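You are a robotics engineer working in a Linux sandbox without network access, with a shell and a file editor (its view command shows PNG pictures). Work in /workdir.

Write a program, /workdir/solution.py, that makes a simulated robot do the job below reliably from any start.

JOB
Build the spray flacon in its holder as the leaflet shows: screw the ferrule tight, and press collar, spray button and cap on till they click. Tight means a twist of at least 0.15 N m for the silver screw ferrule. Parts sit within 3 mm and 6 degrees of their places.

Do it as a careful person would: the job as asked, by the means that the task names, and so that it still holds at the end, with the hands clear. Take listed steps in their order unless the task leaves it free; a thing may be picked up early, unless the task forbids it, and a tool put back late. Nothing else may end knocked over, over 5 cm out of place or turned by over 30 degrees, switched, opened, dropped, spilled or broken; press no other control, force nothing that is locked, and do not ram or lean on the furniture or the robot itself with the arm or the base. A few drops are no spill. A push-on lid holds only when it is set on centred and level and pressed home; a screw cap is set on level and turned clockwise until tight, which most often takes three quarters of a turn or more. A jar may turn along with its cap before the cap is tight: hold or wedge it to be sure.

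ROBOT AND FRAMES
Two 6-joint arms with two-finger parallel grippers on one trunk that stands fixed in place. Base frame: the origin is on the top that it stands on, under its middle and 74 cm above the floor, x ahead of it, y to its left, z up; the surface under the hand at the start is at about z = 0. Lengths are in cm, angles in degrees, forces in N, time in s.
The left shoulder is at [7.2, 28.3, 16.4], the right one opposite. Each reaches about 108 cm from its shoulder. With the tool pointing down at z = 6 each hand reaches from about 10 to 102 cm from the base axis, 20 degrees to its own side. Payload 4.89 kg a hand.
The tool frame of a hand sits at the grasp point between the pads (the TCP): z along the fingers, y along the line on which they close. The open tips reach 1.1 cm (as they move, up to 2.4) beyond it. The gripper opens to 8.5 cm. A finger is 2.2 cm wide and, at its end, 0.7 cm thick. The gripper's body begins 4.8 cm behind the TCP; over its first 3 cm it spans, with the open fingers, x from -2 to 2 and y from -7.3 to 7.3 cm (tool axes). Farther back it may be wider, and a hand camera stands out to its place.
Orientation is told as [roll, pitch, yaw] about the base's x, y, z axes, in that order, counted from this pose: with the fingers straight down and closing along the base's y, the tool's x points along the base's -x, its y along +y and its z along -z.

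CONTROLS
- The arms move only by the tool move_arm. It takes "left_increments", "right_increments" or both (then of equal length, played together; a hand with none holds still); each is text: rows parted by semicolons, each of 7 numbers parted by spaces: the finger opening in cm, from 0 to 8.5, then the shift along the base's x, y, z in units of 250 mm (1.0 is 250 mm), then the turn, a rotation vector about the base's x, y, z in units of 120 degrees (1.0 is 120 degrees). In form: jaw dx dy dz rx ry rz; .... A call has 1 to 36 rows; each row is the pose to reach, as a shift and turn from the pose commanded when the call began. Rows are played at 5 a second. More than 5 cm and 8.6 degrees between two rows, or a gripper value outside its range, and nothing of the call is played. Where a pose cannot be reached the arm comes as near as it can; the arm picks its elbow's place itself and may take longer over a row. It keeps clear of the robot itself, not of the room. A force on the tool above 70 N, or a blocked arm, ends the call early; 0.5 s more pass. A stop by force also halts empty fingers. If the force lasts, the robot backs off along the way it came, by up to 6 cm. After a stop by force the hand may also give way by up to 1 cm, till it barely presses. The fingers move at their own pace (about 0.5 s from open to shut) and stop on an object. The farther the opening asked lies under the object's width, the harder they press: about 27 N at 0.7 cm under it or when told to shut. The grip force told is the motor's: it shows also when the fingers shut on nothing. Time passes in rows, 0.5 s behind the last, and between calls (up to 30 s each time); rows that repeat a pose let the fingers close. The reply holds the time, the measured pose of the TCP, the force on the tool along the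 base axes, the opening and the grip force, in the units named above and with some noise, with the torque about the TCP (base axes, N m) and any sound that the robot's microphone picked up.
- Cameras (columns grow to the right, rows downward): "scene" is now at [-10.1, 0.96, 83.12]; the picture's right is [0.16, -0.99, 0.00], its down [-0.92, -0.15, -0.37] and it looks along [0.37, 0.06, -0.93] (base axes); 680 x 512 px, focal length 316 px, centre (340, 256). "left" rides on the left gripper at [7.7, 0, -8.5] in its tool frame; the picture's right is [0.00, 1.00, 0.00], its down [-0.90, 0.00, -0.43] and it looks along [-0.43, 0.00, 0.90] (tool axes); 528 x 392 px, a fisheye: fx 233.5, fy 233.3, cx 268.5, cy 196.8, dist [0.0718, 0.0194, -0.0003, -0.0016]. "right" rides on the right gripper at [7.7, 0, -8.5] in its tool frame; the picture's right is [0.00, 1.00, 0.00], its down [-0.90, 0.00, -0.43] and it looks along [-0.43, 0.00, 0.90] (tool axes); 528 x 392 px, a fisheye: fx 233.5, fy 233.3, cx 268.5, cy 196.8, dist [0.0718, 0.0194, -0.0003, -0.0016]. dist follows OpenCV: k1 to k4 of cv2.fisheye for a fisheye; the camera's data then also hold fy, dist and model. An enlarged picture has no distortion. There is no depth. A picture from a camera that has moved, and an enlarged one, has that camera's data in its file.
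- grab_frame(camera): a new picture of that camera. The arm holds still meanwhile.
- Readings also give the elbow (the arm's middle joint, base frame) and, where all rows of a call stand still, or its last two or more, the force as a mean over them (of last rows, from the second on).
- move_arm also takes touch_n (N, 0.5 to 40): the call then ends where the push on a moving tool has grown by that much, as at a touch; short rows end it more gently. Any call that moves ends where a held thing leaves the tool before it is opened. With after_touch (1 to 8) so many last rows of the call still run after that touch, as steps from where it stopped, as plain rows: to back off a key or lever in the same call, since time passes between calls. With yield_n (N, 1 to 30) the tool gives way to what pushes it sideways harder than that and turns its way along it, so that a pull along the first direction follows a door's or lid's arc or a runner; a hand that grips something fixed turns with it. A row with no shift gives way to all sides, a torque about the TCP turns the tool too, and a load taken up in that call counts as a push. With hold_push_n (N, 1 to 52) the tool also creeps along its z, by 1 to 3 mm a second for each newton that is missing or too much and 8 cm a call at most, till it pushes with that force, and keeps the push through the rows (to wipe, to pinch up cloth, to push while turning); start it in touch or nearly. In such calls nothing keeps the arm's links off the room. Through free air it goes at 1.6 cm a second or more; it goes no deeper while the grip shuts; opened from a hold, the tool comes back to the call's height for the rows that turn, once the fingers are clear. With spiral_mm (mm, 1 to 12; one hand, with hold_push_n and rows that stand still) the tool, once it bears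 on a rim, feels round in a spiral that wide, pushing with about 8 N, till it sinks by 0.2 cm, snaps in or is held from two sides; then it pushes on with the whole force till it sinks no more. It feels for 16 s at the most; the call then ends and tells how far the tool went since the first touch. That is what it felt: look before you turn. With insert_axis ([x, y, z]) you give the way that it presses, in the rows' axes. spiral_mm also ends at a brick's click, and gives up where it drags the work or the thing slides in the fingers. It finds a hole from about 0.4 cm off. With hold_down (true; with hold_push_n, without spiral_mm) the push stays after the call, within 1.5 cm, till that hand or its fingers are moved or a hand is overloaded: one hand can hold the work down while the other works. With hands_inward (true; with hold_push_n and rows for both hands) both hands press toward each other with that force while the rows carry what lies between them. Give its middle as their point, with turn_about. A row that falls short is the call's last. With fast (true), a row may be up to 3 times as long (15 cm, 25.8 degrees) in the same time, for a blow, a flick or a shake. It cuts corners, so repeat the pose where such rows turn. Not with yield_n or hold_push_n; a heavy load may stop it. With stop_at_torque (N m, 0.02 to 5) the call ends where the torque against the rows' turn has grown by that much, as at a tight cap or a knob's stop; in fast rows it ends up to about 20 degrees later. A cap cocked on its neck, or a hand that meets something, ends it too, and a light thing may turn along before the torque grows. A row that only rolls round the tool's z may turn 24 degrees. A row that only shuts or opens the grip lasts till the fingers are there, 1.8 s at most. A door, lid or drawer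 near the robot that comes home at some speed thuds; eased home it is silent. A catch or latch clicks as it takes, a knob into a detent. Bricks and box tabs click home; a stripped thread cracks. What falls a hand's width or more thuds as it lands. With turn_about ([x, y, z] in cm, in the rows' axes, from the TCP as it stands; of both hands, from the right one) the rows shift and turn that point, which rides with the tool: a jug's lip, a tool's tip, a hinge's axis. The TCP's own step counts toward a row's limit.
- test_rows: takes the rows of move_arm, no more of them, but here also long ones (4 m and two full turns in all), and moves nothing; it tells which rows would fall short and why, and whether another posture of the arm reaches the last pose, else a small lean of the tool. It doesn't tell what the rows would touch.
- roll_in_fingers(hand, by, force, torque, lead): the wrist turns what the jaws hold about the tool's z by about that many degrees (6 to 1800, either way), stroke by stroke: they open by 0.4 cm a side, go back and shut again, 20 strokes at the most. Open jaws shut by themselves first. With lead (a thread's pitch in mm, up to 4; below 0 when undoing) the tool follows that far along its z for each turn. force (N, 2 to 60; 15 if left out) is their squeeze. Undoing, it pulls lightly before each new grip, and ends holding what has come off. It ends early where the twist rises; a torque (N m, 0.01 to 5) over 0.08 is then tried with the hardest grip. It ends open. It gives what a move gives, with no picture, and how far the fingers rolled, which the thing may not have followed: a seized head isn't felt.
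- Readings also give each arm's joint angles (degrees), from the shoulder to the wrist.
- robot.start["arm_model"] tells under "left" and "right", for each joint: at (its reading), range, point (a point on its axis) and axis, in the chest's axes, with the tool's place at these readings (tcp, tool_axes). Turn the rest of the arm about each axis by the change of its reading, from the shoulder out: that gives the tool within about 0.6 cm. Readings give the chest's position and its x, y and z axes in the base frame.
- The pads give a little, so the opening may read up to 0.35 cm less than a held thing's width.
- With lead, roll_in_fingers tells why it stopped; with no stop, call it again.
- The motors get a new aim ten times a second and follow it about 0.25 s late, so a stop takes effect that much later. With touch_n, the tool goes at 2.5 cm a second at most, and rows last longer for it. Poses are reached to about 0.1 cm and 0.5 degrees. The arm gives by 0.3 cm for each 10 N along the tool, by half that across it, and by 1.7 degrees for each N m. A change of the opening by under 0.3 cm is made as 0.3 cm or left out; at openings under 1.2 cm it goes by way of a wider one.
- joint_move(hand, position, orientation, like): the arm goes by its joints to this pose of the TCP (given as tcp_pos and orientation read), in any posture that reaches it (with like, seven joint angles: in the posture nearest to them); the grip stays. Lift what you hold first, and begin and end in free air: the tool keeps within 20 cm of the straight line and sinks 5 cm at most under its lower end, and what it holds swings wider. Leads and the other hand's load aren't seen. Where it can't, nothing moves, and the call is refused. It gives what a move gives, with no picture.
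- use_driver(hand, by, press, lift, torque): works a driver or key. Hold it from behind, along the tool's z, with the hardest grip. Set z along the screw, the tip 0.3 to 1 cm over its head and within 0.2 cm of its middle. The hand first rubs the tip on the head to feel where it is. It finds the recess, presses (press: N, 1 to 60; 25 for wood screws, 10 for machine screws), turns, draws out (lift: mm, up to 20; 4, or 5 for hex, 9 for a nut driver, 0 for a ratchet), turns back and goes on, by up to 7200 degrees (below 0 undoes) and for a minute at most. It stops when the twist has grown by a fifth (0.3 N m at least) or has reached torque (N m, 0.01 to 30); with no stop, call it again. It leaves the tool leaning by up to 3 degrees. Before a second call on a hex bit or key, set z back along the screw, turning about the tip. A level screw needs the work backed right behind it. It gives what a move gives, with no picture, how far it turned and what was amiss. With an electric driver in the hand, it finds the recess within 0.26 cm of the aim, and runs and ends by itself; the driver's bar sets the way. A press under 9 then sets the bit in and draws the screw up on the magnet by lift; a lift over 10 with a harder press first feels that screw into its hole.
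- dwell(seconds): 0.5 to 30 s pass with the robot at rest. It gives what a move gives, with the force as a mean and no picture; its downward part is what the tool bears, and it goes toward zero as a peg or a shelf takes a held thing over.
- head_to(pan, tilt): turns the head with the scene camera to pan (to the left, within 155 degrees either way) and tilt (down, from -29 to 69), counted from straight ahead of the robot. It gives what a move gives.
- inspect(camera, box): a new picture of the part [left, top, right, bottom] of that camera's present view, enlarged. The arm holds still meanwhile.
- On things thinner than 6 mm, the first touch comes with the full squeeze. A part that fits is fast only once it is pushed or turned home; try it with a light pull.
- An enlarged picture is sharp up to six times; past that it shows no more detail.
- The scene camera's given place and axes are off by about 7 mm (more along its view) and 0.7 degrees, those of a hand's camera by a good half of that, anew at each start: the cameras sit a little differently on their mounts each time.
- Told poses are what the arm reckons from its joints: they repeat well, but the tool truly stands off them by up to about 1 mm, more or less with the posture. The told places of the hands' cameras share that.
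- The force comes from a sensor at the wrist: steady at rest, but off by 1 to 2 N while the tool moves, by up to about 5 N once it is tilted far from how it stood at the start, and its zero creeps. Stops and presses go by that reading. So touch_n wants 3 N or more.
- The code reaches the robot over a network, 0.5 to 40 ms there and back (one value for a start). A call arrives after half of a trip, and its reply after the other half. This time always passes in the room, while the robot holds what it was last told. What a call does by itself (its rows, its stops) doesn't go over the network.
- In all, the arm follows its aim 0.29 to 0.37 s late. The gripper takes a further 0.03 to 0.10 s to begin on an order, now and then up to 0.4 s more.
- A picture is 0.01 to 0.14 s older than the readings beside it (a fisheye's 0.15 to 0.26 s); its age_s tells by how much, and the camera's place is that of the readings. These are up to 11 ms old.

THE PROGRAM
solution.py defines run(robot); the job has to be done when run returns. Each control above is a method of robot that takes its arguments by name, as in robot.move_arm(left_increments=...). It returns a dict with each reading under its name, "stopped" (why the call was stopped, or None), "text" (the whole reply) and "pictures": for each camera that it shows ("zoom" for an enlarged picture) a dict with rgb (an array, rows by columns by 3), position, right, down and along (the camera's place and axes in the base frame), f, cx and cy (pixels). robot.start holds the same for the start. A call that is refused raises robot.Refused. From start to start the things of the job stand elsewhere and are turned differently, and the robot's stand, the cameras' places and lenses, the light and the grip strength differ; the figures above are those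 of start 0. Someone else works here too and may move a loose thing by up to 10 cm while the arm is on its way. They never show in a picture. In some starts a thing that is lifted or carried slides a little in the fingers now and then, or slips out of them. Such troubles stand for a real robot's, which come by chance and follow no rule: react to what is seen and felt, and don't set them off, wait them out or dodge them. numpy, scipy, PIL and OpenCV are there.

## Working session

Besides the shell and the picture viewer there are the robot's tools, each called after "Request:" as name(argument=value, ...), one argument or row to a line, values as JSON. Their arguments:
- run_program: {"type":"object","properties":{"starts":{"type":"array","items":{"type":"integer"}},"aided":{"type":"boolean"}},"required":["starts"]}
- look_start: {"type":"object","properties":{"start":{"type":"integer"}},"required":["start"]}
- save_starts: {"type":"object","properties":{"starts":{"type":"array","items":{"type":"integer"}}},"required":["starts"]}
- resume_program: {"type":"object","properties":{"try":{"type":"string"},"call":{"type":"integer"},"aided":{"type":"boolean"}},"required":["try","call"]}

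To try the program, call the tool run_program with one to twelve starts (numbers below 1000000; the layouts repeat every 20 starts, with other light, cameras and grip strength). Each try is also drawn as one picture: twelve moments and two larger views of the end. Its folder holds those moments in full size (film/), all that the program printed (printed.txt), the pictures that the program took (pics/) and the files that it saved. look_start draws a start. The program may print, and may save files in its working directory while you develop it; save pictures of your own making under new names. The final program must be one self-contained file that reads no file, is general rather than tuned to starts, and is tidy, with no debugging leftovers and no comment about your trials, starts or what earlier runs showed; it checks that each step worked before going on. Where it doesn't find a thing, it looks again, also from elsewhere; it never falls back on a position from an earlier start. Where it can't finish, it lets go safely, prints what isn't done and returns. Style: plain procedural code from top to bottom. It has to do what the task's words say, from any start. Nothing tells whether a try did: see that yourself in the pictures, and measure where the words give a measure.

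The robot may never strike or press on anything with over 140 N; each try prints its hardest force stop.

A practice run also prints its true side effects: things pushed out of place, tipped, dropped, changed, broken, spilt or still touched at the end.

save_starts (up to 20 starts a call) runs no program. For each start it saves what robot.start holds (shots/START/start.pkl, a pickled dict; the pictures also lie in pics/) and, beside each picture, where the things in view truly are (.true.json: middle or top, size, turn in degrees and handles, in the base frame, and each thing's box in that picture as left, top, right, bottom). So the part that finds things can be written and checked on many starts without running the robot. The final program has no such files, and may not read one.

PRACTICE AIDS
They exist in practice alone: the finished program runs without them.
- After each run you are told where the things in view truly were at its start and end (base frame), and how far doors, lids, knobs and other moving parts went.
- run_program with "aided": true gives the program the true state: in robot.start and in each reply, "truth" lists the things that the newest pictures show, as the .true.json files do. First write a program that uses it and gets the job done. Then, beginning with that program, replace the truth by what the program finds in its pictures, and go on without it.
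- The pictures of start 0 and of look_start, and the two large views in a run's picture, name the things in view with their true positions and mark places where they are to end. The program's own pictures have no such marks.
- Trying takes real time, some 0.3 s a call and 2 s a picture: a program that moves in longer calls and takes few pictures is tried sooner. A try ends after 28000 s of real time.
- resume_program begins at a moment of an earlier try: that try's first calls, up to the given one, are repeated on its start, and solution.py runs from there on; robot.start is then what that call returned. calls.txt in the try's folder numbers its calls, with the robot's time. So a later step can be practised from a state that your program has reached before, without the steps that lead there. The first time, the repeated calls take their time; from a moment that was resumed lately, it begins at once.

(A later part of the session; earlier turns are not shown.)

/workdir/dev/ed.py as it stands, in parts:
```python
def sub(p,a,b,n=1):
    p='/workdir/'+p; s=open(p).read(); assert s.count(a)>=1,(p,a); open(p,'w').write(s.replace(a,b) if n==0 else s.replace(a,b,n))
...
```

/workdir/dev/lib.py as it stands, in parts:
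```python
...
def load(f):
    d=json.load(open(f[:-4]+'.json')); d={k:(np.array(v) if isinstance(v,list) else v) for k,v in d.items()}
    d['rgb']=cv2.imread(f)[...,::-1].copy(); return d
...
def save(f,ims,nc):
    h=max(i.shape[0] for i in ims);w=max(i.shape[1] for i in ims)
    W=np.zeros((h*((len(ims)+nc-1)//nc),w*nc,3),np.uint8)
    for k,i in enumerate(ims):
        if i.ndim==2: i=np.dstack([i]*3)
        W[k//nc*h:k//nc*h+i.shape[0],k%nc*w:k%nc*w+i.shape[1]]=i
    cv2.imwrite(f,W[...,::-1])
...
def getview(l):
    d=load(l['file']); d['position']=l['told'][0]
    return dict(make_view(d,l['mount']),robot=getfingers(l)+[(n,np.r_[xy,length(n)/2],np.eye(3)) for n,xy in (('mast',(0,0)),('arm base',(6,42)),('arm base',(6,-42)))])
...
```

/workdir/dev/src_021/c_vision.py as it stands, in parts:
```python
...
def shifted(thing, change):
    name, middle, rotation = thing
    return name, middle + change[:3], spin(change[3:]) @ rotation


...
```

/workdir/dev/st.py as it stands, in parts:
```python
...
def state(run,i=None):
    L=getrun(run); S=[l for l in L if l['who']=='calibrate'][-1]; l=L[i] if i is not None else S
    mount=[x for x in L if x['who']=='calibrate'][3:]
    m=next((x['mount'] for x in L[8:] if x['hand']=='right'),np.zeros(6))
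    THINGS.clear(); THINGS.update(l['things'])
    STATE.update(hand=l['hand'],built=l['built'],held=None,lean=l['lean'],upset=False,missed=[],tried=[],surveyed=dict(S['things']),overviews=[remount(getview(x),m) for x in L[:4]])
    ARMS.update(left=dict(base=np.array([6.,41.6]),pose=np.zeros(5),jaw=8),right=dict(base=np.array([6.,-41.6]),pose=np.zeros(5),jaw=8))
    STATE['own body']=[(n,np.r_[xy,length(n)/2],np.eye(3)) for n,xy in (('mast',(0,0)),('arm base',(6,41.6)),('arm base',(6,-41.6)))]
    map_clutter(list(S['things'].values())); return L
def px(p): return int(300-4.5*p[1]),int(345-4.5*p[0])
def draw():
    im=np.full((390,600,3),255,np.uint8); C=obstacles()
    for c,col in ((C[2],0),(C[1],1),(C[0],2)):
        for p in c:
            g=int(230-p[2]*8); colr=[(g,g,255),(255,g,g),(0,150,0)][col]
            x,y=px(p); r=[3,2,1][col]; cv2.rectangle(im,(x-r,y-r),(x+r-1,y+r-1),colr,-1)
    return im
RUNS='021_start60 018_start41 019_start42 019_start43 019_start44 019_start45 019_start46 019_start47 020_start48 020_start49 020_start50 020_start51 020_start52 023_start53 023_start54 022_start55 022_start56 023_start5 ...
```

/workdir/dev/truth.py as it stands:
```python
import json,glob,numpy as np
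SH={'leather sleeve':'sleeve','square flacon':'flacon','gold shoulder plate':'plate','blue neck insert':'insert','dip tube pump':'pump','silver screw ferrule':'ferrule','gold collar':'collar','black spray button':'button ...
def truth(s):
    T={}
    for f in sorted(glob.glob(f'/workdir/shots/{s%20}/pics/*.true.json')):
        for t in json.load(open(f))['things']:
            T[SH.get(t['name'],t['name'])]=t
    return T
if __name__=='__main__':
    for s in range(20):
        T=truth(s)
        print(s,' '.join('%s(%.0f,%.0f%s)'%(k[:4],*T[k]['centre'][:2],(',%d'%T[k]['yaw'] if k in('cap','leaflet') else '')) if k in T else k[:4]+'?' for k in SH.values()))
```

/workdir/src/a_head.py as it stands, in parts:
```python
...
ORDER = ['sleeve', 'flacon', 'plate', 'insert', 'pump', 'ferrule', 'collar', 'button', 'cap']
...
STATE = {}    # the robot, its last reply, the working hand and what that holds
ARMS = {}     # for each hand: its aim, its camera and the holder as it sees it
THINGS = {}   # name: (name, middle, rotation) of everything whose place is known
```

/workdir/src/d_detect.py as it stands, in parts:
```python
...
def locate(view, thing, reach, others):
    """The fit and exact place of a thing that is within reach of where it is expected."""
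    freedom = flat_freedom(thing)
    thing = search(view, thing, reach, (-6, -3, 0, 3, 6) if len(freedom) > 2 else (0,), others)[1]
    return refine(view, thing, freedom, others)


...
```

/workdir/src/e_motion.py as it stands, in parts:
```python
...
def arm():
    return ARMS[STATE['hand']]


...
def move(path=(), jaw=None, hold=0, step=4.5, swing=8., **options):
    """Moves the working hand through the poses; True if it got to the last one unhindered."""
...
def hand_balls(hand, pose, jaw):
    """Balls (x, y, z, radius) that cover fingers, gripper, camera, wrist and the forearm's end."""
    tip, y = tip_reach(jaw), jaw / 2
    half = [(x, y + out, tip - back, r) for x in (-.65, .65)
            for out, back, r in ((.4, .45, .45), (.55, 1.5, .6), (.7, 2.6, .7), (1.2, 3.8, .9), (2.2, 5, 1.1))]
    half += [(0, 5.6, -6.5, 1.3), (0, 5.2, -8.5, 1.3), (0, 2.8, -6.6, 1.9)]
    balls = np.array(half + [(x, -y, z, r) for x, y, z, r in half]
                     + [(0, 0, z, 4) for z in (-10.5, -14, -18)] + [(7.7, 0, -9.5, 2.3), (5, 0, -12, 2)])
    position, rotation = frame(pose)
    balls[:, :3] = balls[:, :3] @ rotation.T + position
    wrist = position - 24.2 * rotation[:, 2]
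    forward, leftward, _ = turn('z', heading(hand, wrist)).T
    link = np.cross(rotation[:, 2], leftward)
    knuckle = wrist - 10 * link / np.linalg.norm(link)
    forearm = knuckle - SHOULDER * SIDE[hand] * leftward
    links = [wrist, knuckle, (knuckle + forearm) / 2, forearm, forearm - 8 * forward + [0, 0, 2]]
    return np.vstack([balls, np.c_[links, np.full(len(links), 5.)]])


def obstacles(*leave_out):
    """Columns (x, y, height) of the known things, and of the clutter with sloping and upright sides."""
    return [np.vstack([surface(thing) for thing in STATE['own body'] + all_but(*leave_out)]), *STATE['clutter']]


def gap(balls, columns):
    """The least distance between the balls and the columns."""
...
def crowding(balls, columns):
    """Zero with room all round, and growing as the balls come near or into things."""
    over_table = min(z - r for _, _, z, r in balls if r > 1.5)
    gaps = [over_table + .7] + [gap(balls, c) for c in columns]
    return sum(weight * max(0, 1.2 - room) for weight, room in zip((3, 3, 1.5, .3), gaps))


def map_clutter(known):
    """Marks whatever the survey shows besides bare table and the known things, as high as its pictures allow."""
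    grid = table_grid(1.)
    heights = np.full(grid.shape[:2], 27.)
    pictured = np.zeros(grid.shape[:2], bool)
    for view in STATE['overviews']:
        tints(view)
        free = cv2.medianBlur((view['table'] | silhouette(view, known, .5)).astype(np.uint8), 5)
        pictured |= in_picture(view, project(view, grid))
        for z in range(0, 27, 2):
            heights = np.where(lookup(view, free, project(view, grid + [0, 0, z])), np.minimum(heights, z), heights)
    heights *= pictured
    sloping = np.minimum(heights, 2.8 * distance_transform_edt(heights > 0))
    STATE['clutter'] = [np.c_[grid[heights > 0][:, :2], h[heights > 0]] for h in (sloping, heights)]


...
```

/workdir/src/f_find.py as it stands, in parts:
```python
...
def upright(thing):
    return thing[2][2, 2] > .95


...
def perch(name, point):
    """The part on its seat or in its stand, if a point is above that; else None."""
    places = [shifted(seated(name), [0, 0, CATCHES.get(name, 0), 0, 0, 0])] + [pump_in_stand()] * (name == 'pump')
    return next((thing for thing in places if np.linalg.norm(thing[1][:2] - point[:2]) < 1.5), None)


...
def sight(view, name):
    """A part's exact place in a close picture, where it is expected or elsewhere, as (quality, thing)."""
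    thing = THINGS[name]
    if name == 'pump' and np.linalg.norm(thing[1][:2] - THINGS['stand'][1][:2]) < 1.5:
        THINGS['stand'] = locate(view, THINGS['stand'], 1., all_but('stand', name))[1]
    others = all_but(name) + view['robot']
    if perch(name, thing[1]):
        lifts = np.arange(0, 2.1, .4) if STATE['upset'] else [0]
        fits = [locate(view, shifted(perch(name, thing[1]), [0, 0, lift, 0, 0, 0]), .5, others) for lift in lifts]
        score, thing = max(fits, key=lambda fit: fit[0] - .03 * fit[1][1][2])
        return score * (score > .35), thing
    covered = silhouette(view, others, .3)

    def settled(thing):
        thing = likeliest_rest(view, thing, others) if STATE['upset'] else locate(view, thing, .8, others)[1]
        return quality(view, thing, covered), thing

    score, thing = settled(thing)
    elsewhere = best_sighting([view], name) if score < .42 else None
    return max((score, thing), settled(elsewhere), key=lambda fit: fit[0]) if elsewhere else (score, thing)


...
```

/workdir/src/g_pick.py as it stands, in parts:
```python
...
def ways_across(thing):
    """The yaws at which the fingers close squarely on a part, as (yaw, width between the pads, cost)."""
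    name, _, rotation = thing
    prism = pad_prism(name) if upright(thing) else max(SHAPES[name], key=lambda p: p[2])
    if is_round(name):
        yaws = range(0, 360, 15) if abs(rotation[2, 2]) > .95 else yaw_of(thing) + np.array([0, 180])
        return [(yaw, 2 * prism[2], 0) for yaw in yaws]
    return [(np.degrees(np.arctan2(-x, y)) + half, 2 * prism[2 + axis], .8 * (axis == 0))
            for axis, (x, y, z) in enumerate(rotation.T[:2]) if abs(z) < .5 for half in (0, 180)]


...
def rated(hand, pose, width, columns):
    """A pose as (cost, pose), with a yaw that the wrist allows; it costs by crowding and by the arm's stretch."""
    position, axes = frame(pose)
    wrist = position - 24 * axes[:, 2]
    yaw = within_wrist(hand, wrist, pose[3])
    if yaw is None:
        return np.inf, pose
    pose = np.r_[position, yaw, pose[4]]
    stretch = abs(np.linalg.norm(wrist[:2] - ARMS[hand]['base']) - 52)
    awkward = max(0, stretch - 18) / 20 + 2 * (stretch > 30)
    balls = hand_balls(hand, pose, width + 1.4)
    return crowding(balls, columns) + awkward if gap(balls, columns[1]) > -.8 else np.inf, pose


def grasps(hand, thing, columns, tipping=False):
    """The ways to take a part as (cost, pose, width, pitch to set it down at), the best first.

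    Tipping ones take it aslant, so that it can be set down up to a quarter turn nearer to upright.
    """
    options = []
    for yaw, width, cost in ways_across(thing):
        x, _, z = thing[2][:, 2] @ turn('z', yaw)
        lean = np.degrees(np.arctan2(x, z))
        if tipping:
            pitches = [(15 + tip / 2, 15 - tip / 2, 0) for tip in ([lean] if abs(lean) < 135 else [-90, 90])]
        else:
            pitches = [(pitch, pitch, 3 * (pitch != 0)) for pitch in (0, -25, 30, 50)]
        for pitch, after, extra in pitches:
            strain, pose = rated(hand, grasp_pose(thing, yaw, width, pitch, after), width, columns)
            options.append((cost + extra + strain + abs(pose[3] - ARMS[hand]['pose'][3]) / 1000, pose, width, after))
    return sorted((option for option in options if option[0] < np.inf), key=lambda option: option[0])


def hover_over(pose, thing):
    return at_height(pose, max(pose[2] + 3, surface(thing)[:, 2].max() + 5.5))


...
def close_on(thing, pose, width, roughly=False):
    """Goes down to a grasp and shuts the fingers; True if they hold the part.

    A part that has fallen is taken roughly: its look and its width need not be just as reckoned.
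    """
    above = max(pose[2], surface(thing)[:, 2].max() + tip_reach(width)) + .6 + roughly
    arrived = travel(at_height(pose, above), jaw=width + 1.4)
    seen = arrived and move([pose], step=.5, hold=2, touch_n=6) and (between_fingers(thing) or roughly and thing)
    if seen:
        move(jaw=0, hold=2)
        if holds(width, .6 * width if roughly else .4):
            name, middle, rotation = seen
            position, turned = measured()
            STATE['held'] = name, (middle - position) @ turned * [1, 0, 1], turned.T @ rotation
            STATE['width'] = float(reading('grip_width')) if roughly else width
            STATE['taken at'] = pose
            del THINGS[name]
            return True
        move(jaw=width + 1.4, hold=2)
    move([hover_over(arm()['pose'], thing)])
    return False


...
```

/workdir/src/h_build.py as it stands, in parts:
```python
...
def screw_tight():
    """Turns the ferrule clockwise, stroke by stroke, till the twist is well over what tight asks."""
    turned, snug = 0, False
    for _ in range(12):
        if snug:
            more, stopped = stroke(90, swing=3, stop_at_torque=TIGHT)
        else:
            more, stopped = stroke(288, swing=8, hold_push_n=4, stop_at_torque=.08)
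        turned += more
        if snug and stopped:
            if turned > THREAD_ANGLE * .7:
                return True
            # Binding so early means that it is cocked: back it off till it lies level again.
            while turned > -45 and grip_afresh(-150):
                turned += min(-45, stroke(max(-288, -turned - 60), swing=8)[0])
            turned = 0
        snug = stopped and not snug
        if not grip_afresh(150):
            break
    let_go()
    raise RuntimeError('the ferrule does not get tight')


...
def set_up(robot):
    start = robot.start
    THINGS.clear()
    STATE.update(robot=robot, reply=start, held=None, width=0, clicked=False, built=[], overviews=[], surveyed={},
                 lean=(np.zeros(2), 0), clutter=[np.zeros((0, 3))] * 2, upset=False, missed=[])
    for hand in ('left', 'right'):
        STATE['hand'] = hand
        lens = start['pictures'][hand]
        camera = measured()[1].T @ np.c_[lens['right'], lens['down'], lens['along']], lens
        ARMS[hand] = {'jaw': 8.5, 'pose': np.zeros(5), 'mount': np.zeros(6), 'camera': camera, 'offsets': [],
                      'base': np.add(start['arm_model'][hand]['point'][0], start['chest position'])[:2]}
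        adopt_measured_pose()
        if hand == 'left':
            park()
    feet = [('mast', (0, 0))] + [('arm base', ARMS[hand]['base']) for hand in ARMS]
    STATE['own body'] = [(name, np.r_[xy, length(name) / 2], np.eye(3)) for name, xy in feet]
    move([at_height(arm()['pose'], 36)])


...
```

```bash
cd /workdir && cp -r src dev/src_023 && cat dev/lib.py dev/tr.sh dev/t30.py; ls; dev/tr.sh 023_start57 575 610 230
```

```text
import sys,glob,json,pickle,time
sys.path.insert(0,'/workdir/dev')
from truth import truth
for f in sorted(glob.glob('/workdir/src/*.py')): exec(compile(open(f).read(),f,'exec'))
np.set_printoptions(suppress=True,linewidth=200,precision=3)
def load(f):
    d=json.load(open(f[:-4]+'.json')); d={k:(np.array(v) if isinstance(v,list) else v) for k,v in d.items()}
    d['rgb']=cv2.imread(f)[...,::-1].copy(); return d
def overlay(view,things,sc=2,im=None,col=(255,0,0),others=()):
    if im is None: im=cv2.resize(view['rgb'],None,fx=sc,fy=sc,interpolation=cv2.INTER_CUBIC)
    for t in things:
        for u in project(view,edges(t,view['eye'],others)[0]): 
            if abs(u).max()<5000: cv2.circle(im,(int((u[0]+.5)*sc*16-8),int((u[1]+.5)*sc*16-8)),14,col,-1,cv2.LINE_AA,4)
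    return im
def save(f,ims,nc):
    h=max(i.shape[0] for i in ims);w=max(i.shape[1] for i in ims)
    W=np.zeros((h*((len(ims)+nc-1)//nc),w*nc,3),np.uint8)
    for k,i in enumerate(ims):
        if i.ndim==2: i=np.dstack([i]*3)
        W[k//nc*h:k//nc*h+i.shape[0],k%nc*w:k%nc*w+i.shape[1]]=i
    cv2.imwrite(f,W[...,::-1])
def true_thing(n,t):
    R=turn('z',t['yaw'])
    if n=='cap' and t['tilt']>45: R=R@turn('y',-90)
    z={'cap':1.95,'pump':5.75}.get(n,length(n)/2)
    return (n,np.array([*t['centre'][:2],z]),R)
def getrun(d):
    d=glob.glob(f'/workdir/runs/{d}*')[0]
    L=pickle.load(open(d+'/log.pkl','rb'))['log']; F=sorted(glob.glob(d+'/pics/*_zoom.png'))[-len(L):]
    for l,f in zip(L,F): l['file']=f
    if '015_' in d:
        off=np.mean([l['told'][0]-(l['tool'][0]+l['tool'][1]@[7.7,0,-8.5]) for l in L],0)
        for l in L:
            l['told']=(l['told'][0]-off,l['told'][1])
            l['things']={k:(t[0],t[1]-off*[1,1,0],t[2]) for k,t in l['things'].items()}
    return L
def getview(l):
    d=load(l['file']); d['position']=l['told'][0]
    return dict(make_view(d,l['mount']),robot=getfingers(l)+[(n,np.r_[xy,length(n)/2],np.eye(3)) for n,xy in (('mast',(0,0)),('arm base',(6,42)),('arm base',(6,-42)))])
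def getfingers(l):
    p,R=l['tool']; w=l['width']
    return [('finger',p+R@[0,s*(w/2+.4),tip_reach(w)-2],R) for s in(-1,1)]
def inhand(l):
    p,R=l['tool']; n,m,Q=l['held']; return (n,p+R@m,R@Q)
def label(im,s):
    im=np.ascontiguousarray(im); cv2.putText(im,s,(4,16),0,.55,(0,0,0),3); cv2.putText(im,s,(4,16),0,.55,(255,255,0),1); return im
#!/bin/bash
# tr.sh run from to
f=$(ls -d /workdir/runs/$1*|head -1)/trace.txt
awk -v a=${2:-0} -v b=${3:-99999} '($1+0>=a && $1+0<=b)' $f | sed "s/stopped in row \([0-9]*\) ([a-z]* hand): /r\1 /; s/  */ /g; s/'touch_n'/t/; s/'hold_push_n'/push/; s/'stop_at_torque'/tq/; s/ {} / /; s/\[ /[/g; s/\. / /g; s/\.\]/]/g; s/ \]/]/g" | cut -c1-${4:-210}
import pickle,glob,sys
for d in sorted(glob.glob('/workdir/runs/'+sys.argv[1]+'*')):
    L=pickle.load(open(d+'/log.pkl','rb'))['log']; last={}
    for i,l in enumerate(L):
        for x in l['truth'] or []:
            if 'leaflet' in x['name']:
                t=(x['centre'],x['yaw'])
                if last.get(x['name'],t)!=t: print(d[-11:],i,l['who'],l['t'],last[x['name']],'->',t,l['tool'][0].round(1))
                last[x['name']]=t
build.sh
dev
dropbuild.sh
mont.py
pics
runs
shots
showtruth.py
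solution.py
src
start0
 576.0 mv l [20 -17.35 4.46 90 0] [19.99, -17.34, 4.5] [0.0, -0.1, 89.9] F [-1.0, -0.2, 0.2] T -0.01 w 3.78 40.4 
 578.1 mv l [20 -17.35 1.96 90 0] {t: 4} STOP [20.01, -17.36, 2.98] [0.0, -0.1, 89.9] F [-0.4, 0.2, 1.1] T 0.0 w 3.78 40.8 ['r8 TOUCH; ']
 579.7 mv l {'jaw': 5.18} [20.01, -17.36, 2.98] [0.0, -0.1, 89.9] F [-0.3, 0.1, 0.6] T 0.0 w 5.19 0.0 
 581.2 mv l [20 -17.35 8.34 90 0] [20.0, -17.31, 8.33] [0.0, -0.1, 89.9] F [-0.3, -0.1, 0.0] T -0.01 w 5.19 0.0 
 581.2 relocate (left, cap@[39.69 -2.2 1.93] y-92.4 t90.0, ((0, [39.71 -1.55 2.96 87.65 0], 3.90, 0.00))) -> True
 581.2 pick_up (cap) -> False
 581.2 choose_grasp (cap@[20.01 -17.95 1.93] y-90.0 t90.0) -> ([20.01 -17.3 2.96 90.04 0], 3.90)
 582.9 mv l [20.01 -17.3 9.35 90.04 0] [20.0, -17.41, 9.34] [0.0, -0.1, 89.9] F [-0.6, 0.0, 0.0] T -0.03 w 5.19 0.0 
 582.9 look #81 approach ('walnut cap', [20.0, -18.1, 1.9], 90)
 582.9 likeliest_rest (view, cap@[20.01 -17.95 1.93] y-90.0 t90.0, [.]) -> cap@[19.99 -18.02 1.93] y-91.4 t90.0
 582.9 sight (view, cap) -> (0.72, cap@[19.99 -18.02 1.93] y-91.4 t90.0)
 582.9 leaning (cap@[19.99 -18.02 1.93] y-91.4 t90.0) -> False
 586.4 mv l [20.01 -21.3 9.35 90.04 0] [20.01, -21.31, 9.37] [-0.1, 0.1, 90.4] F [0.1, 0.6, 0.5] T -0.01 w 5.19 0.0 
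 586.4 look #82 foot_end_checked
 586.4 refine foot_end_checked 0.70 cap@[19.97 -18.02 1.93] y-90.5 t90.0 d [-0.02 -0 0]
 586.4 foot_end_checked (cap@[19.99 -18.02 1.93] y-91.4 t90.0) -> cap@[19.97 -18.02 1.93] y-90.5 t90.0
 593.2 mv l [19.98 -16.47 7.69 89.54 60] [19.97, -16.48, 7.68] [-0.1, 60.0, 89.6] F [0.8, -2.6, -1.6] T -0.06 w 5.19 0.0 
 596.3 mv l [19.98 -16.47 2.45 89.54 60] {t: 6} STOP [20.0, -16.47, 2.88] [-0.6, 60.2, 89.1] F [0.5, -2.8, -2.0] T -0.04 w 5.19 0.1 ['the left forearm leant on something, up to 78 N', 'hardest press of base, trunk or arm so far: 7
 597.4 mv l [19.98 -16.47 9.35 89.54 60] [20.01, -16.47, 9.28] [-0.6, 60.2, 89.2] F [0.9, -2.2, -1.7] T -0.12 w 5.19 0.0 ['the left forearm leant on something, up to 11 N', 'hardest press of base, trunk or arm so far: 77 N']
 597.4 relocate (left, cap@[19.97 -18.02 1.93] y-90.5 t90.0, ((0.00, [19.98 -16.47 2.45 89.54 60], 3.90, -30.00), (0.18, [19.98 -16.85 2.83 -90.46 -30], 3.90, 60.00))) -> True
 597.4 pick_up (cap) -> False
 597.4 choose_grasp (cap@[19.97 -18.02 1.93] y-90.5 t90.0) -> ([19.98 -17.37 2.96 89.54 0], 3.90)
 600.3 mv l [19.98 -17.37 9.35 89.54 0] [20.03, -17.36, 9.31] [-0.3, 0.3, 89.4] F [0.0, 0.1, 0.3] T -0.01 w 5.19 0.1 ['hardest press of base, trunk or arm so far: 77 N']
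 600.3 look #83 approach ('walnut cap', [20.0, -18.1, 1.9], 90)
 600.3 likeliest_rest (view, cap@[19.97 -18.02 1.93] y-90.5 t90.0, [.]) -> cap@[19.95 -18.04 1.93] y-89.2 t90.0
 600.3 sight (view, cap) -> (0.72, cap@[19.95 -18.04 1.93] y-89.2 t90.0)
 600.3 leaning (cap@[19.95 -18.04 1.93] y-89.2 t90.0) -> False
 603.5 mv l [19.94 -21.37 9.35 89.54 0] [19.83, -21.33, 9.36] [-0.2, -0.1, 89.5] F [-0.3, 0.5, 0.4] T -0.01 w 5.19 0.0 ['hardest press of base, trunk or arm so far: 77 N']
 603.5 look #84 foot_end_checked
 603.5 refine foot_end_checked 0.73 cap@[19.99 -18.02 1.93] y-89.6 t90.0 d [0.05 0.03 0]
 603.5 foot_end_checked (cap@[19.95 -18.04 1.93] y-89.2 t90.0) -> cap@[19.99 -18.02 1.93] y-89.6 t90.0
```

```bash
cd /workdir && ls runs/023_start57* runs/023_start57*/film; grep -h "leant" runs/*/trace.txt | cut -c1-40 | wc -l; grep -l "leant" runs/*/trace.txt; grep -m3 "leant" runs/023_start57*/trace.txt | cut -c1-400; cat > dev/t31.py <<'E'
exec(open('/workdir/dev/st.py').read())
L=state('023_start57',82)
pose=np.array([19.98,-16.47,2.88,89.54,60]); b=hand_balls('left',pose,5.2); print(b[-5:]); 
for k,t in THINGS.items(): print(k,t[1])
print(L[82]['truth'])
E
python dev/t31.py; grep -n "596\.\|593\." runs/023_start57*/calls.txt | head
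```

```text
runs/023_start57:
calls.txt
film
film.png
log.pkl
pics
printed.txt
solution.py
trace.txt

runs/023_start57/film:
00_0s.png
01_30s.png
02_75s.png
03_114s.png
04_144s.png
05_180s.png
06_224s.png
07_279s.png
08_354s.png
09_499s.png
10_630s.png
11_774s.png
20
runs/023_start57/trace.txt
 596.3    mv l [ 19.98 -16.47   2.45  89.54  60.  ] {'touch_n': 6} STOP [20.0, -16.47, 2.88] [-0.6, 60.2, 89.1] F [0.5, -2.8, -2.0] T -0.04 w 5.19 0.1 ['the left forearm leant on something, up to 78 N', 'hardest press of base, trunk or arm so far: 77 N', 'stopped in row 13 (left hand): the arm was blocked (forearm on something outside); the commanded pose is now the measured one']
 597.4    mv l [ 19.98 -16.47   9.35  89.54  60.  ] {}  [20.01, -16.47, 9.28] [-0.6, 60.2, 89.2] F [0.9, -2.2, -1.7] T -0.12 w 5.19 0.0 ['the left forearm leant on something, up to 11 N', 'hardest press of base, trunk or arm so far: 77 N']
 613.3    mv l [ 19.98 -16.47   2.45  90.43  60.  ] {'touch_n': 6} STOP [20.07, -16.49, 2.94] [-0.6, 60.3, 89.8] F [1.0, -2.4, -1.8] T -0.11 w 5.19 0.0 ['the left forearm leant on something, up to 73 N', 'hardest press of base, trunk or arm so far: 77 N', 'stopped in row 13 (left hand): the arm was blocked (forearm on something outside); the commanded pose is now the measured one']
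[[20.148  4.487 14.98   5.   ]
 [16.212  9.107  7.033  5.   ]
 [21.274 13.42   7.033  5.   ]
 [26.335 17.733  7.033  5.   ]
 [21.147 23.822  9.033  5.   ]]
holder [27.955 -3.529  1.175]
stand [37.011 10.57   3.875]
sleeve [27.98  -3.542  2.575]
flacon [28.009 -3.651  5.7  ]
plate [27.957 -3.556  8.1  ]
insert [27.989 -3.506 10.05 ]
pump [28.009 -3.651  7.75 ]
ferrule [27.963 -3.529 10.4  ]
collar [28.043 -3.5   10.25 ]
button [28.041 -3.536 12.86 ]
cap [ 19.994 -18.016   1.927]
[{'name': 'leather sleeve', 'centre': [28.0, -3.5, 2.6], 'size': [5.5, 3.9, 3.6], 'yaw': 89.0, 'tilt': 0, 'foot_top_z': [0.8, 4.4]}, {'name': 'square flacon', 'centre': [28.0, -3.5, 5.7], 'size': [4.8, 3.2, 9.0], 'yaw': -91.0, 'tilt': 0, 'foot_top_z': [1.2, 10.2]}, {'name': 'gold shoulder plate', 'centre': [28.0, -3.5, 8.1], 'size': [5.5, 3.9, 1.2], 'yaw': 89.0, 'tilt': 0, 'foot_top_z': [7.5, 8.7]}, {'name': 'blue neck insert', 'centre': [28.0, -3.5, 10.0], 'size': [1.8, 1.8, 1.5], 'yaw': 125.0, 'tilt': 0, 'foot_top_z': [9.3, 10.8]}, {'name': 'dip tube pump', 'centre': [28.0, -3.5, 7.7], 'size': [1.8, 1.8, 10.3], 'yaw': -92.0, 'tilt': 0, 'foot_top_z': [2.6, 12.9]}, {'name': 'silver screw ferrule', 'centre': [28.0, -3.5, 10.4], 'size': [2.4, 2.4, 2.6], 'yaw': 18.0, 'tilt': 0, 'foot_top_z': [9.1, 11.7]}, {'name': 'gold collar', 'centre': [28.0, -3.5, 10.3], 'size': [3.6, 3.6, 3.1], 'yaw': 117.0, 'tilt': 0, 'foot_top_z': [8.7, 11.8]}, {'name': 'black spray button', 'centre': [28.0, -3.5, 12.9], 'size': [1.4, 1.4, 1.4], 'yaw': -93.0, 'tilt': 0, 'foot_top_z': [12.2, 13.6]}, {'name': 'walnut cap', 'centre': [20.0, -18.1, 1.9], 'size': [3.9, 3.9, 5.2], 'yaw': 0.0, 'tilt': 90, 'foot_top_z': [-0.8, 4.6]}, {'name': 'flacon leaflet', 'centre': [55.6, -4.6, 13.3], 'size': [42.0, 19.3, 26.5], 'yaw': -90.0, 'tilt':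 0, 'foot_top_z': [0.0, 26.5]}]
348:348 593.2 s move_arm
349:349 596.3 s move_arm
```

View /workdir/runs/023_start57/film/10_630s.png

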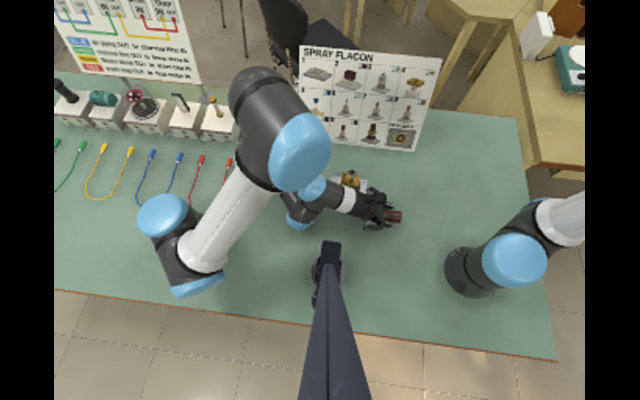

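```bash
cd /workdir && python - <<'E'
import pickle,numpy as np,glob
np.set_printoptions(suppress=True,precision=2)
s=pickle.load(open(glob.glob('shots/*/start.pkl')[0],'rb'))
for k,v in s['arm_model']['left'].items(): print(k,np.array(v))
E
grep -h " 60\.  *\]" runs/*/trace.txt | grep touch_n | cut -c1-200 | awk '{print $3,$4,$5,$6,$7,$8,$9,$10,$11,$12,$13}' | head -60 | tail -30; grep -h " 60\.  *\]" runs/*/trace.txt | grep -c touch_n
```

```text
at [-28.93  -3.6    0.   101.8   98.14  90.05 -28.88]
range [[-170.  170.]
 [ -95.  112.]
 [   0.    0.]
 [   2.  164.]
 [ -66.  273.]
 [-170.  170.]
 [-175.  175.]]
point [[ 6.   42.    0.  ]
 [12.68 29.92  0.  ]
 [12.68 29.92  0.  ]
 [ 4.01 40.1  42.42]
 [37.96 58.87 36.82]
 [44.11 47.75 36.82]
 [52.84 52.59 26.81]]
axis [[ 0.    0.   -1.  ]
 [-0.48  0.88  0.  ]
 [ 0.    0.    0.  ]
 [-0.48  0.88  0.  ]
 [ 0.48 -0.88  0.  ]
 [ 0.88  0.48 -0.  ]
 [ 0.   -0.    1.  ]]
slides [False False False False False False False]
tcp [52.82 52.59 12.61]
tool_axes [[-1. -0.  0.]
 [-0.  1.  0.]
 [-0.  0. -1.]]
r [ 40.88 -19.48 2.47 -70.68 60. ] {'touch_n': 6} [40.93,
r [ 33.57 -11.15 3.62 115.69 60. ] {'touch_n': 4} STOP
l [ 22.41 -17.16 3.83 30. 60. ] {'touch_n': 4} STOP
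l [ 22.26 -5.34 2.47 -54.43 60. ] {'touch_n': 6} [22.27,
r [ 23.1 22. 3.95 180. 60. ] {'touch_n': 4} [23.07,
r [ 20. 13.1 3.77 -90. 60. ] {'touch_n': 4} STOP
l [ 21.56 -6.59 2.47 -10.99 60. ] {'touch_n': 6} [21.54,
l [32.56 7.76 2.96 62.72 60. ] {'touch_n': 6} [32.55, 7.75,
r [ 41.56 -33.66 2.45 124.85 60. ] {'touch_n': 6} [41.57,
l [ 32. -17.1 2.77 90. 60. ] {'touch_n': 4} STOP
l [ 16. -4.22 1.45 -90. 60. ] {'touch_n': 4} STOP
l [ 19.98 -16.47 2.45 89.54 60. ] {'touch_n': 6} STOP
l [ 19.98 -16.47 2.45 90.43 60. ] {'touch_n': 6} STOP
l [ 19.99 -16.45 2.45 90.28 60. ] {'touch_n': 6} STOP
l [ 19.97 -16.46 2.45 90.46 60. ] {'touch_n': 6} STOP
l [ 19.99 -16.48 2.45 89.6 60. ] {'touch_n': 6} STOP
l [ 19.98 -16.48 2.45 90.39 60. ] {'touch_n': 6} STOP
l [ 19.97 -16.47 2.45 90.33 60. ] {'touch_n': 6} STOP
l [ 20. -16.47 2.45 89.46 60. ] {'touch_n': 6} STOP
l [ 20. -16.47 2.45 89.47 60. ] {'touch_n': 6} STOP
l [ 19.98 -16.51 2.45 89.5 60. ] {'touch_n': 6} STOP
l [ 19.97 -16.49 2.45 89.92 60. ] {'touch_n': 6} STOP
22
```

```bash
cd /workdir && cat > dev/t32.py <<'E'
exec(open('/workdir/dev/st.py').read())
import re
ARMS.update(left=dict(base=np.array([6.,41.6])),right=dict(base=np.array([6.,-41.6])))
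out=[]
for f in sorted(glob.glob('/workdir/runs/0[12]*/trace.txt')):
    for l in open(f):
        m=re.match(r'\s*([\d.]+)\s+mv (.) \[(.*?)\] (\{.*?\}) (STOP)? ?\[(.*?)\]',l)
        if not m: continue
        g=np.array(m[3].split(),float)
        if len(g)!=5 or g[4]==0: continue
        p=np.array(m[6].split(','),float); h={'l':'left','r':'right'}[m[2]]
        b=hand_balls(h,np.r_[p,g[3:]],5)
        out.append((b[-4,2],f[14:25],m[1],m[2],p,g[3:],b[-2,:2].round(1),'leant' in l))
out.sort(key=lambda o:o[0])
for o in [o for o in out if not o[-1]][:14]+[o for o in out if o[-1]][-12:]: print('%.2f'%o[0],*o[1:])
E
python dev/t32.py; python - <<'E'
exec(open('/workdir/dev/st.py').read())
L=state('023_start57',82); im=draw()
b=hand_balls('left',np.array([19.98,-16.47,2.88,89.54,60]),5.2)
for x in b: cv2.circle(im,px(x),int(4.5*x[3]),(0,0,0),1)
save('/workdir/pics/t32.png',[im]+[cv2.resize(getview(l)['rgb'],(520,390)) for l in L[2:4]],3)
E
```

```text
8.30 020_start50 333.5 r [20.03 13.09  4.  ] [-90.  60.] [ 25.3 -21.6] False
8.47 023_start54 422.9 l [ 31.98 -17.15   3.71] [90. 60.] [35.  18.4] False
9.42 020_start50 331.7 r [19.93 13.13  5.13] [-90.  60.] [ 25.2 -21.5] False
10.04 023_start54 420.9 l [ 31.98 -17.13   5.28] [90. 60.] [35.  18.5] False
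11.48 022_start55 471.4 r [ 41.57 -33.69   2.46] [124.85  60.  ] [ 26.3 -32.5] False
11.77 023_start57 610.2 l [ 19.92 -16.44   7.67] [90.43 60.  ] [26.1 17.7] False
11.77 023_start57 697.2 l [ 19.96 -16.46   7.67] [90.33 60.  ] [26.1 17.7] False
11.79 023_start57 768.4 l [ 19.94 -16.49   7.66] [89.92 60.  ] [26.2 17.7] False
11.81 023_start57 680.0 l [ 19.99 -16.5    7.71] [90.39 60.  ] [26.2 17.6] False
11.81 023_start57 644.2 l [ 19.99 -16.52   7.72] [90.46 60.  ] [26.2 17.6] False
11.83 023_start57 593.2 l [ 19.97 -16.48   7.68] [89.54 60.  ] [26.3 17.7] False
11.84 023_start57 750.0 l [ 19.97 -16.49   7.69] [89.5 60. ] [26.3 17.7] False
11.86 023_start57 627.1 l [ 19.97 -16.45   7.75] [90.28 60.  ] [26.2 17.7] False
11.86 023_start57 733.4 l [ 19.99 -16.45   7.7 ] [89.47 60.  ] [26.4 17.8] False
7.10 023_start57 736.4 l [ 20.02 -16.42   2.94] [89.47 60.  ] [26.4 17.8] True
8.13 023_start57 684.0 l [ 20.05 -16.48   4.03] [90.39 60.  ] [26.2 17.6] True
8.17 023_start57 718.9 l [ 20.01 -16.46   4.01] [89.46 60.  ] [26.4 17.8] True
13.28 023_start57 754.4 l [ 20.01 -16.49   9.12] [89.5 60. ] [26.4 17.7] True
13.38 023_start57 648.9 l [ 19.97 -16.55   9.29] [90.46 60.  ] [26.2 17.5] True
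13.38 023_start57 631.2 l [ 19.92 -16.48   9.28] [90.28 60.  ] [26.1 17.6] True
13.39 023_start57 614.5 l [ 20.01 -16.5    9.29] [90.43 60.  ] [26.2 17.6] True
13.39 023_start57 701.9 l [ 19.99 -16.5    9.29] [90.33 60.  ] [26.2 17.6] True
13.41 023_start57 772.7 l [ 19.95 -16.47   9.28] [89.92 60.  ] [26.2 17.7] True
13.43 023_start57 666.6 l [ 20.03 -16.53   9.28] [89.6 60. ] [26.4 17.7] True
13.43 023_start57 597.4 l [ 20.01 -16.47   9.28] [89.54 60.  ] [26.4 17.7] True
13.47 023_start57 737.5 l [ 20.05 -16.39   9.31] [89.47 60.  ] [26.4 17.8] True
```

View /workdir/pics/t32.png

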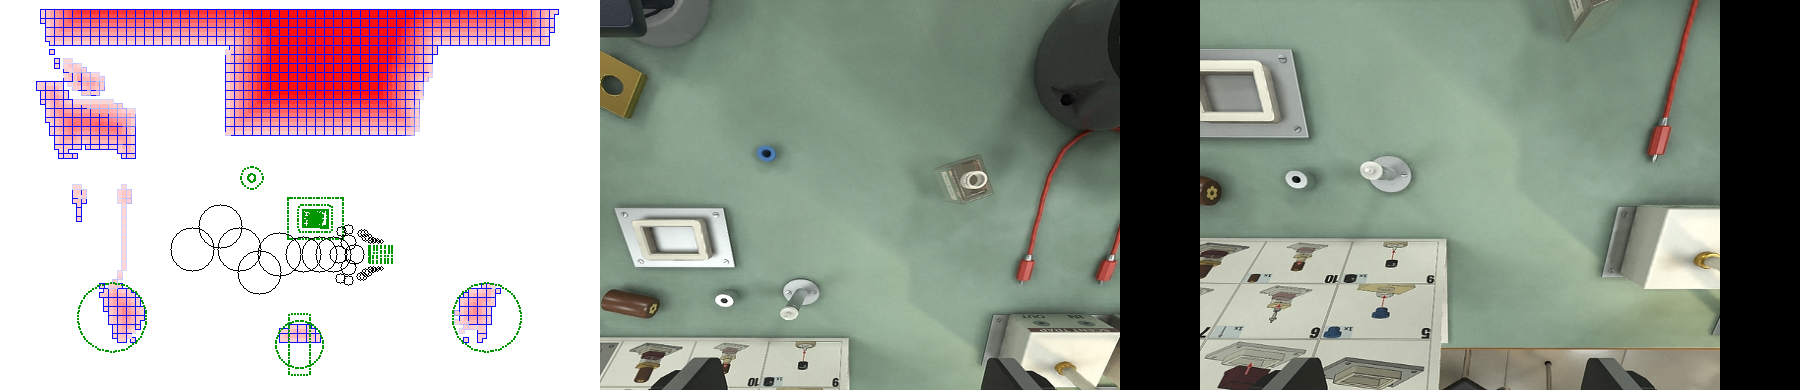

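```bash
cd /workdir && cat > /tmp/e1.py <<'E'
exec(open('dev/ed.py').read())
sub('src/e_motion.py',"links = [wrist, knuckle, (knuckle + forearm) / 2, forearm, forearm - 8 * forward + [0, 0, 2]]",
"links = [wrist, knuckle, (knuckle + forearm) / 2, forearm, forearm - [0, 0, 3.5], forearm - 8 * forward + [0, 0, 2]]")
sub('src/e_motion.py',"zip((3, 3, 1.5, .3), gaps)","zip((3, 3, 3, .4), gaps)")
sub('src/e_motion.py',"    sloping = np.minimum(heights, 2.8 * distance_transform_edt(heights > 0))",
"    # The leaflet leans away from the robot, but its ends are upright.\n    sloping = np.minimum(heights, 2.8 * distance_transform_edt(heights > 0, sampling=(1, 8)))")
sub('src/g_pick.py',".8 * (axis == 0))",".8 * (axis == 0 and upright(thing)))")
sub('src/g_pick.py',"gap(balls, columns[1]) > -.8 else","gap(balls, columns[1]) > -2.5 else")
E
python /tmp/e1.py; cat > dev/t33.py <<'E'
exec(open('/workdir/dev/st.py').read())
import sys
from multiprocessing import Pool
def job(k):
    run=RUNS[k]; L=state(run); out=[]
    THINGS.update(STATE['surveyed'])
    T=dict(THINGS)
    for n in ORDER:
        if n not in THINGS: out.append(n+' missing'); continue
        col=obstacles(n)
        o=sorted([(g[0],h,g[1],g[2]) for h in ARMS for g in grasps(h,THINGS[n],col)],key=lambda g:g[0])
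        if not o: out.append(n+' none')
        elif o[0][0]>.5:
            b=hand_balls(o[0][1],o[0][2],o[0][3]+1.4)
            out.append('%s %.1f %s %s gaps %s'%(n,o[0][0],o[0][1],o[0][2].round(0),np.round([gap(b,c) for c in col],1)))
        del THINGS[n]
    return '%d %s\n    '%(k,run)+'\n    '.join(out)
with Pool(4) as p:
    for r in p.imap(job,range(len(RUNS))): print(r.rstrip())
E
nproc; time python dev/t33.py
```

```text
2
0 021_start60
1 018_start41
    sleeve 2.2 left [46. 38.  4. 71.  0.] gaps [12.6  6.1 -4.2]
2 019_start42
    collar 4.1 right [  9.  -1.   3. 165.   0.] gaps [ 0.1  3.  -0.4]
    cap 3.1 right [ 29. -41.   3.  43.  30.] gaps [3.1 8.9 1.2]
3 019_start43
    plate 1.6 left [ 4. 10.  2. 33.  0.] gaps [ 1.2  3.6 -0.5]
    collar missing
4 019_start44
5 019_start45
    flacon missing
    cap 6.8 left [ 12. -32.   3. -36.   0.] gaps [-1.   1.6  1.6]
6 019_start46
7 019_start47
8 020_start48
    plate 2.9 right [ 34.  41.   2. -53.   0.] gaps [8.4 9.1 8.2]
9 020_start49
    sleeve 0.6 right [ 33.  -8.   4. -89.   0.] gaps [ 2.7  2.2 -0.2]
    flacon 1.7 left [ 43.  21.   7. -47.   0.] gaps [ 8.   4.1 -2.9]
    plate 2.2 right [ 11.  -1.   2. 142.   0.] gaps [0.5 3.4 1.6]
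10 020_start50
11 020_start51
12 020_start52
    plate 0.5 right [ 35.  33.   2. -21.   0.] gaps [9.3 8.  8. ]
13 023_start53
    plate 2.2 right [ 10.  -2.   2. 194.   0.] gaps [0.9 3.2 0.6]
    cap 2.8 left [ 26. -41.   3. -60.   0.] gaps [6.5 8.  8. ]
14 023_start54
15 022_start55
16 022_start56
    plate 0.9 left [ 45.   7.   2. -77.   0.] gaps [2.9 5.  4.3]
17 023_start57
    button 0.7 right [ 43. -19.   3.   0.   0.] gaps [ 2.6  3.1 -0.6]
18 023_start58
    insert 2.8 left [ 56.  15.   3. -60.   0.] gaps [ 2.8  0.5 -0.5]
real	0m53.579s
user	1m43.209s
sys	0m0.440s
```

```bash
cd /workdir && python dev/t30.py 023_start58; grep -n "insert" runs/023_start58*/trace.txt | grep -v best_sighting | head -12 | cut -c1-220; cat > dev/t34.py <<'E'
exec(open('/workdir/dev/st.py').read())
L=state(RUNS[18]); THINGS.update(STATE['surveyed'])
print([t for t in L[0]['truth']+L[3]['truth'] if 'leaf' in t['name']][:1])
for n in ('sleeve','flacon','plate'): del THINGS[n]
n='insert'; col=obstacles(n); im=draw()
o=sorted([(g[0],h,g[1],g[2]) for h in ARMS for g in grasps(h,THINGS[n],col)],key=lambda g:g[0])
for g in o[:12]:
    b=hand_balls(g[1],g[2],g[3]+1.4); print('%.1f'%g[0],g[1],g[2].round(1),np.round([gap(b,c) for c in col],1))
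for x in hand_balls(o[0][1],o[0][2],3): cv2.circle(im,px(x),int(4.5*x[3]),(0,0,0),1)
save('/workdir/pics/t32.png',[im]+[cv2.resize(getview(l)['rgb'],(520,390)) for l in L[3:4]],2)
E
python dev/t34.py
```

```text
023_start58 24 approach 146.9 ([59.2, -9.5, 13.3], -84.0) -> ([60.2, -9.1, 13.3], -87.0) [56.3 15.5  7. ]
023_start58 25 approach 153.1 ([60.2, -9.1, 13.3], -87.0) -> ([61.1, -9.1, 13.3], -89.0) [56.1 15.5  7.1]
023_start58 26 approach 159.1 ([61.1, -9.1, 13.3], -89.0) -> ([61.9, -9.0, 13.3], -91.0) [56.2 15.5  7. ]
023_start58 28 measure_in_hand 167.7 ([61.9, -9.0, 13.3], -91.0) -> ([62.0, -9.1, 13.3], -91.0) [38.   1.6 15. ]
119: 143.3 choose_grasp (insert@[56.24 15.49  0.75] y0.0 t0.0) -> ([ 56.24  15.49   3.24 -90.     0.  ], 1.82)
121: 146.9 look #24 approach ('blue neck insert', [56.2, 15.5, 0.8], 0)
122: 146.9 sight (view, insert) -> (0.85, insert@[56.17 15.5   0.75] y0.0 t0.0)
123: 146.9 leaning (insert@[56.17 15.5   0.75] y0.0 t0.0) -> False
127: 150.7 pick_up (insert) -> False
128: 150.7 choose_grasp (insert@[56.17 15.5   0.75] y0.0 t0.0) -> ([ 56.17  15.5    3.24 -75.     0.  ], 1.82)
130: 153.1 look #25 approach ('blue neck insert', [56.2, 15.5, 0.8], 0)
131: 153.1 sight (view, insert) -> (0.85, insert@[56.15 15.54  0.75] y0.0 t0.0)
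132: 153.1 leaning (insert@[56.15 15.54  0.75] y0.0 t0.0) -> False
136: 157.0 pick_up (insert) -> False
137: 157.0 choose_grasp (insert@[56.15 15.54  0.75] y0.0 t0.0) -> ([ 56.15  15.54   3.24 -75.     0.  ], 1.82)
139: 159.1 look #26 approach ('blue neck insert', [56.2, 15.5, 0.8], 0)
[{'name': 'flacon leaflet', 'centre': [59.2, -9.5, 13.3], 'size': [42.0, 19.3, 26.5], 'yaw': -84.0, 'tilt': 0, 'foot_top_z': [0.0, 26.5]}]
2.8 left [ 56.2  15.5   3.2 -60.    0. ] [ 2.8  0.5 -0.5]
2.9 left [ 56.2  15.5   3.2 -75.    0. ] [ 1.7  0.5 -0.5]
2.9 left [ 56.2  15.5   3.2 -90.    0. ] [ 1.2  0.5 -0.5]
2.9 left [  56.2   15.5    3.2 -105.     0. ] [ 1.7  0.5 -0.5]
3.1 left [56.2 16.4  2.7 90.  50. ] [3.8 2.4 1.2]
3.1 left [ 56.   16.4   2.7 105.   50. ] [2.6 2.7 2.3]
3.3 left [  56.2   15.5    3.2 -120.     0. ] [ 2.9  0.4 -0.6]
3.3 left [ 56.2  16.    2.9 -90.  -25. ] [2.5 3.2 0.6]
3.5 left [ 56.1  16.    2.9 -75.  -25. ] [1.1 2.7 2.7]
3.6 left [ 56.2  15.5   3.2 -45.    0. ] [ 4.2  0.2 -0.5]
4.0 left [ 56.1  16.1   2.9 105.   30. ] [1.3 0.9 0.9]
4.0 left [56.2 16.1  2.9 90.  30. ] [3.  1.  0.7]
```

View /workdir/pics/t32.png

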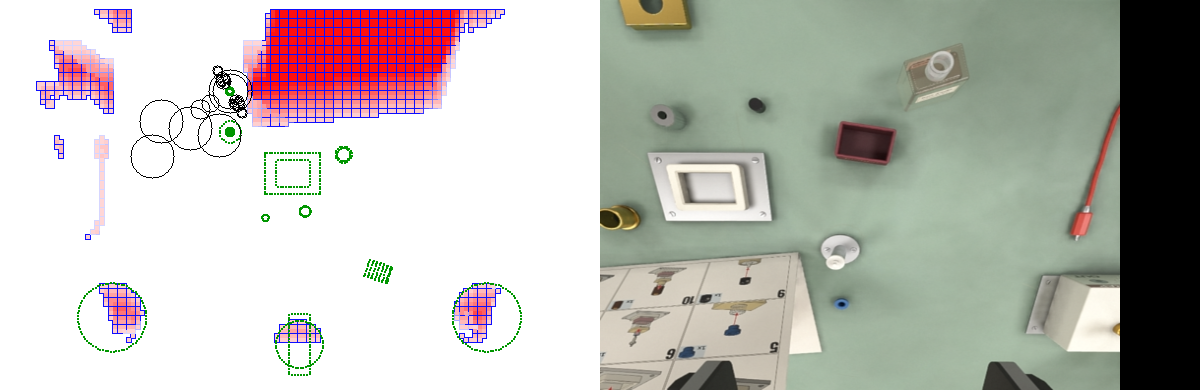

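```bash
cd /workdir && cat > /tmp/e1.py <<'E'
exec(open('dev/ed.py').read())
sub('src/e_motion.py',"""    gaps = [over_table + .7] + [gap(balls, c) for c in columns]
    return sum(weight * max(0, 1.2 - room) for weight, room in zip((3, 3, 3, .4), gaps))""",
"""    gaps = [over_table] + [gap(balls, c) for c in columns]
    return np.maximum(0, np.subtract((.5, 1.2, 1.8, 1.2), gaps)) @ (3, 3, 3, .4)""")
sub('src/g_pick.py',"(pitch, pitch, 3 * (pitch != 0)) for","(pitch, pitch, (pitch != 0) * 2.5 + abs(pitch) / 50) for")
sub('src/g_pick.py',"""    awkward = max(0, stretch - 18) / 20 + 2 * (stretch > 30)
""","""    awkward = max(0, stretch - 18) / 20 + 2 * (stretch > 30)
    awkward += 2 * sum(np.linalg.norm((pose - failed) * [1, 1, 1, .08, .2]) < 2 for failed in STATE['failed'])
""")
sub('src/g_pick.py',"it costs by crowding and by the arm's stretch.","it costs by crowding, stretch and failures near it.")
sub('src/g_pick.py',"""    move([hover_over(arm()['pose'], thing)])
    return False""","""    STATE['failed'].append(pose)
    move([hover_over(arm()['pose'], thing)])
    return False""")
sub('src/h_build.py',"""    for _ in range(12):
        if pick_up""","""    STATE['failed'] = []
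    for _ in range(12):
        if pick_up""")
sub('src/h_build.py',"upset=False, missed=[])","upset=False, missed=[], failed=[])")
sub('src/f_find.py',"""        fits = [locate(view, shifted(perch(name, thing[1]), [0, 0, lift, 0, 0, 0]), .5, others) for lift in lifts]
        score, thing = max(fits, key=lambda fit: fit[0] - .03 * fit[1][1][2])
        return score * (score > .35), thing""","""        reach = .5 if name == 'pump' else .25
        fits = [locate(view, shifted(perch(name, thing[1]), [0, 0, lift, 0, 0, 0]), reach, others) for lift in lifts]
        score, thing = max(fits, key=lambda fit: fit[0] - .03 * fit[1][1][2])
        return score * (score > .35 + .08 * STATE['upset'] * len(STATE['failed'])), thing""")
sub('dev/st.py',"tried=[]","failed=[]")
E
python /tmp/e1.py; time python dev/t33.py
```

```text
0 021_start60
1 018_start41
    sleeve 2.2 left [46. 38.  4. 71.  0.] gaps [12.6  6.1 -4.2]
2 019_start42
    collar 4.1 right [  9.  -1.   3. 165.   0.] gaps [ 0.1  3.  -0.4]
    cap 3.1 left [ 28. -41.   3.  43.   0.] gaps [ 8.  11.4  0.5]
3 019_start43
    sleeve 0.9 left [ 47.  22.   4. -95.   0.] gaps [2.3 4.3 3.3]
    plate 1.6 left [ 4. 10.  2. 33.  0.] gaps [ 1.2  3.6 -0.5]
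    collar missing
4 019_start44
5 019_start45
    flacon missing
    cap 7.5 left [ 12. -32.   3. -36.   0.] gaps [-1.   1.6  1.6]
6 019_start46
7 019_start47
8 020_start48
    plate 2.9 right [ 34.  41.   2. -53.   0.] gaps [8.4 9.1 8.2]
9 020_start49
    sleeve 0.6 right [ 33.  -8.   4. -89.   0.] gaps [ 2.7  2.2 -0.2]
    flacon 1.7 left [ 43.  21.   7. -47.   0.] gaps [ 8.   4.1 -2.9]
    plate 2.2 right [ 11.  -1.   2. 142.   0.] gaps [0.5 3.4 1.6]
10 020_start50
11 020_start51
12 020_start52
    plate 0.5 right [ 35.  33.   2. -21.   0.] gaps [9.3 8.  8. ]
13 023_start53
    plate 2.2 right [ 10.  -2.   2. 194.   0.] gaps [0.9 3.2 0.6]
    cap 2.8 left [ 26. -41.   3. -60.   0.] gaps [6.5 8.  8. ]
14 023_start54
15 022_start55
16 022_start56
    plate 0.9 left [ 45.   7.   2. -77.   0.] gaps [2.9 5.  4.3]
17 023_start57
    button 0.7 right [ 43. -19.   3.   0.   0.] gaps [ 2.6  3.1 -0.6]
18 023_start58
    insert 3.3 left [ 56.  16.   3. -90. -25.] gaps [2.5 3.2 0.6]
real	0m49.394s
user	1m36.114s
sys	0m0.375s
```

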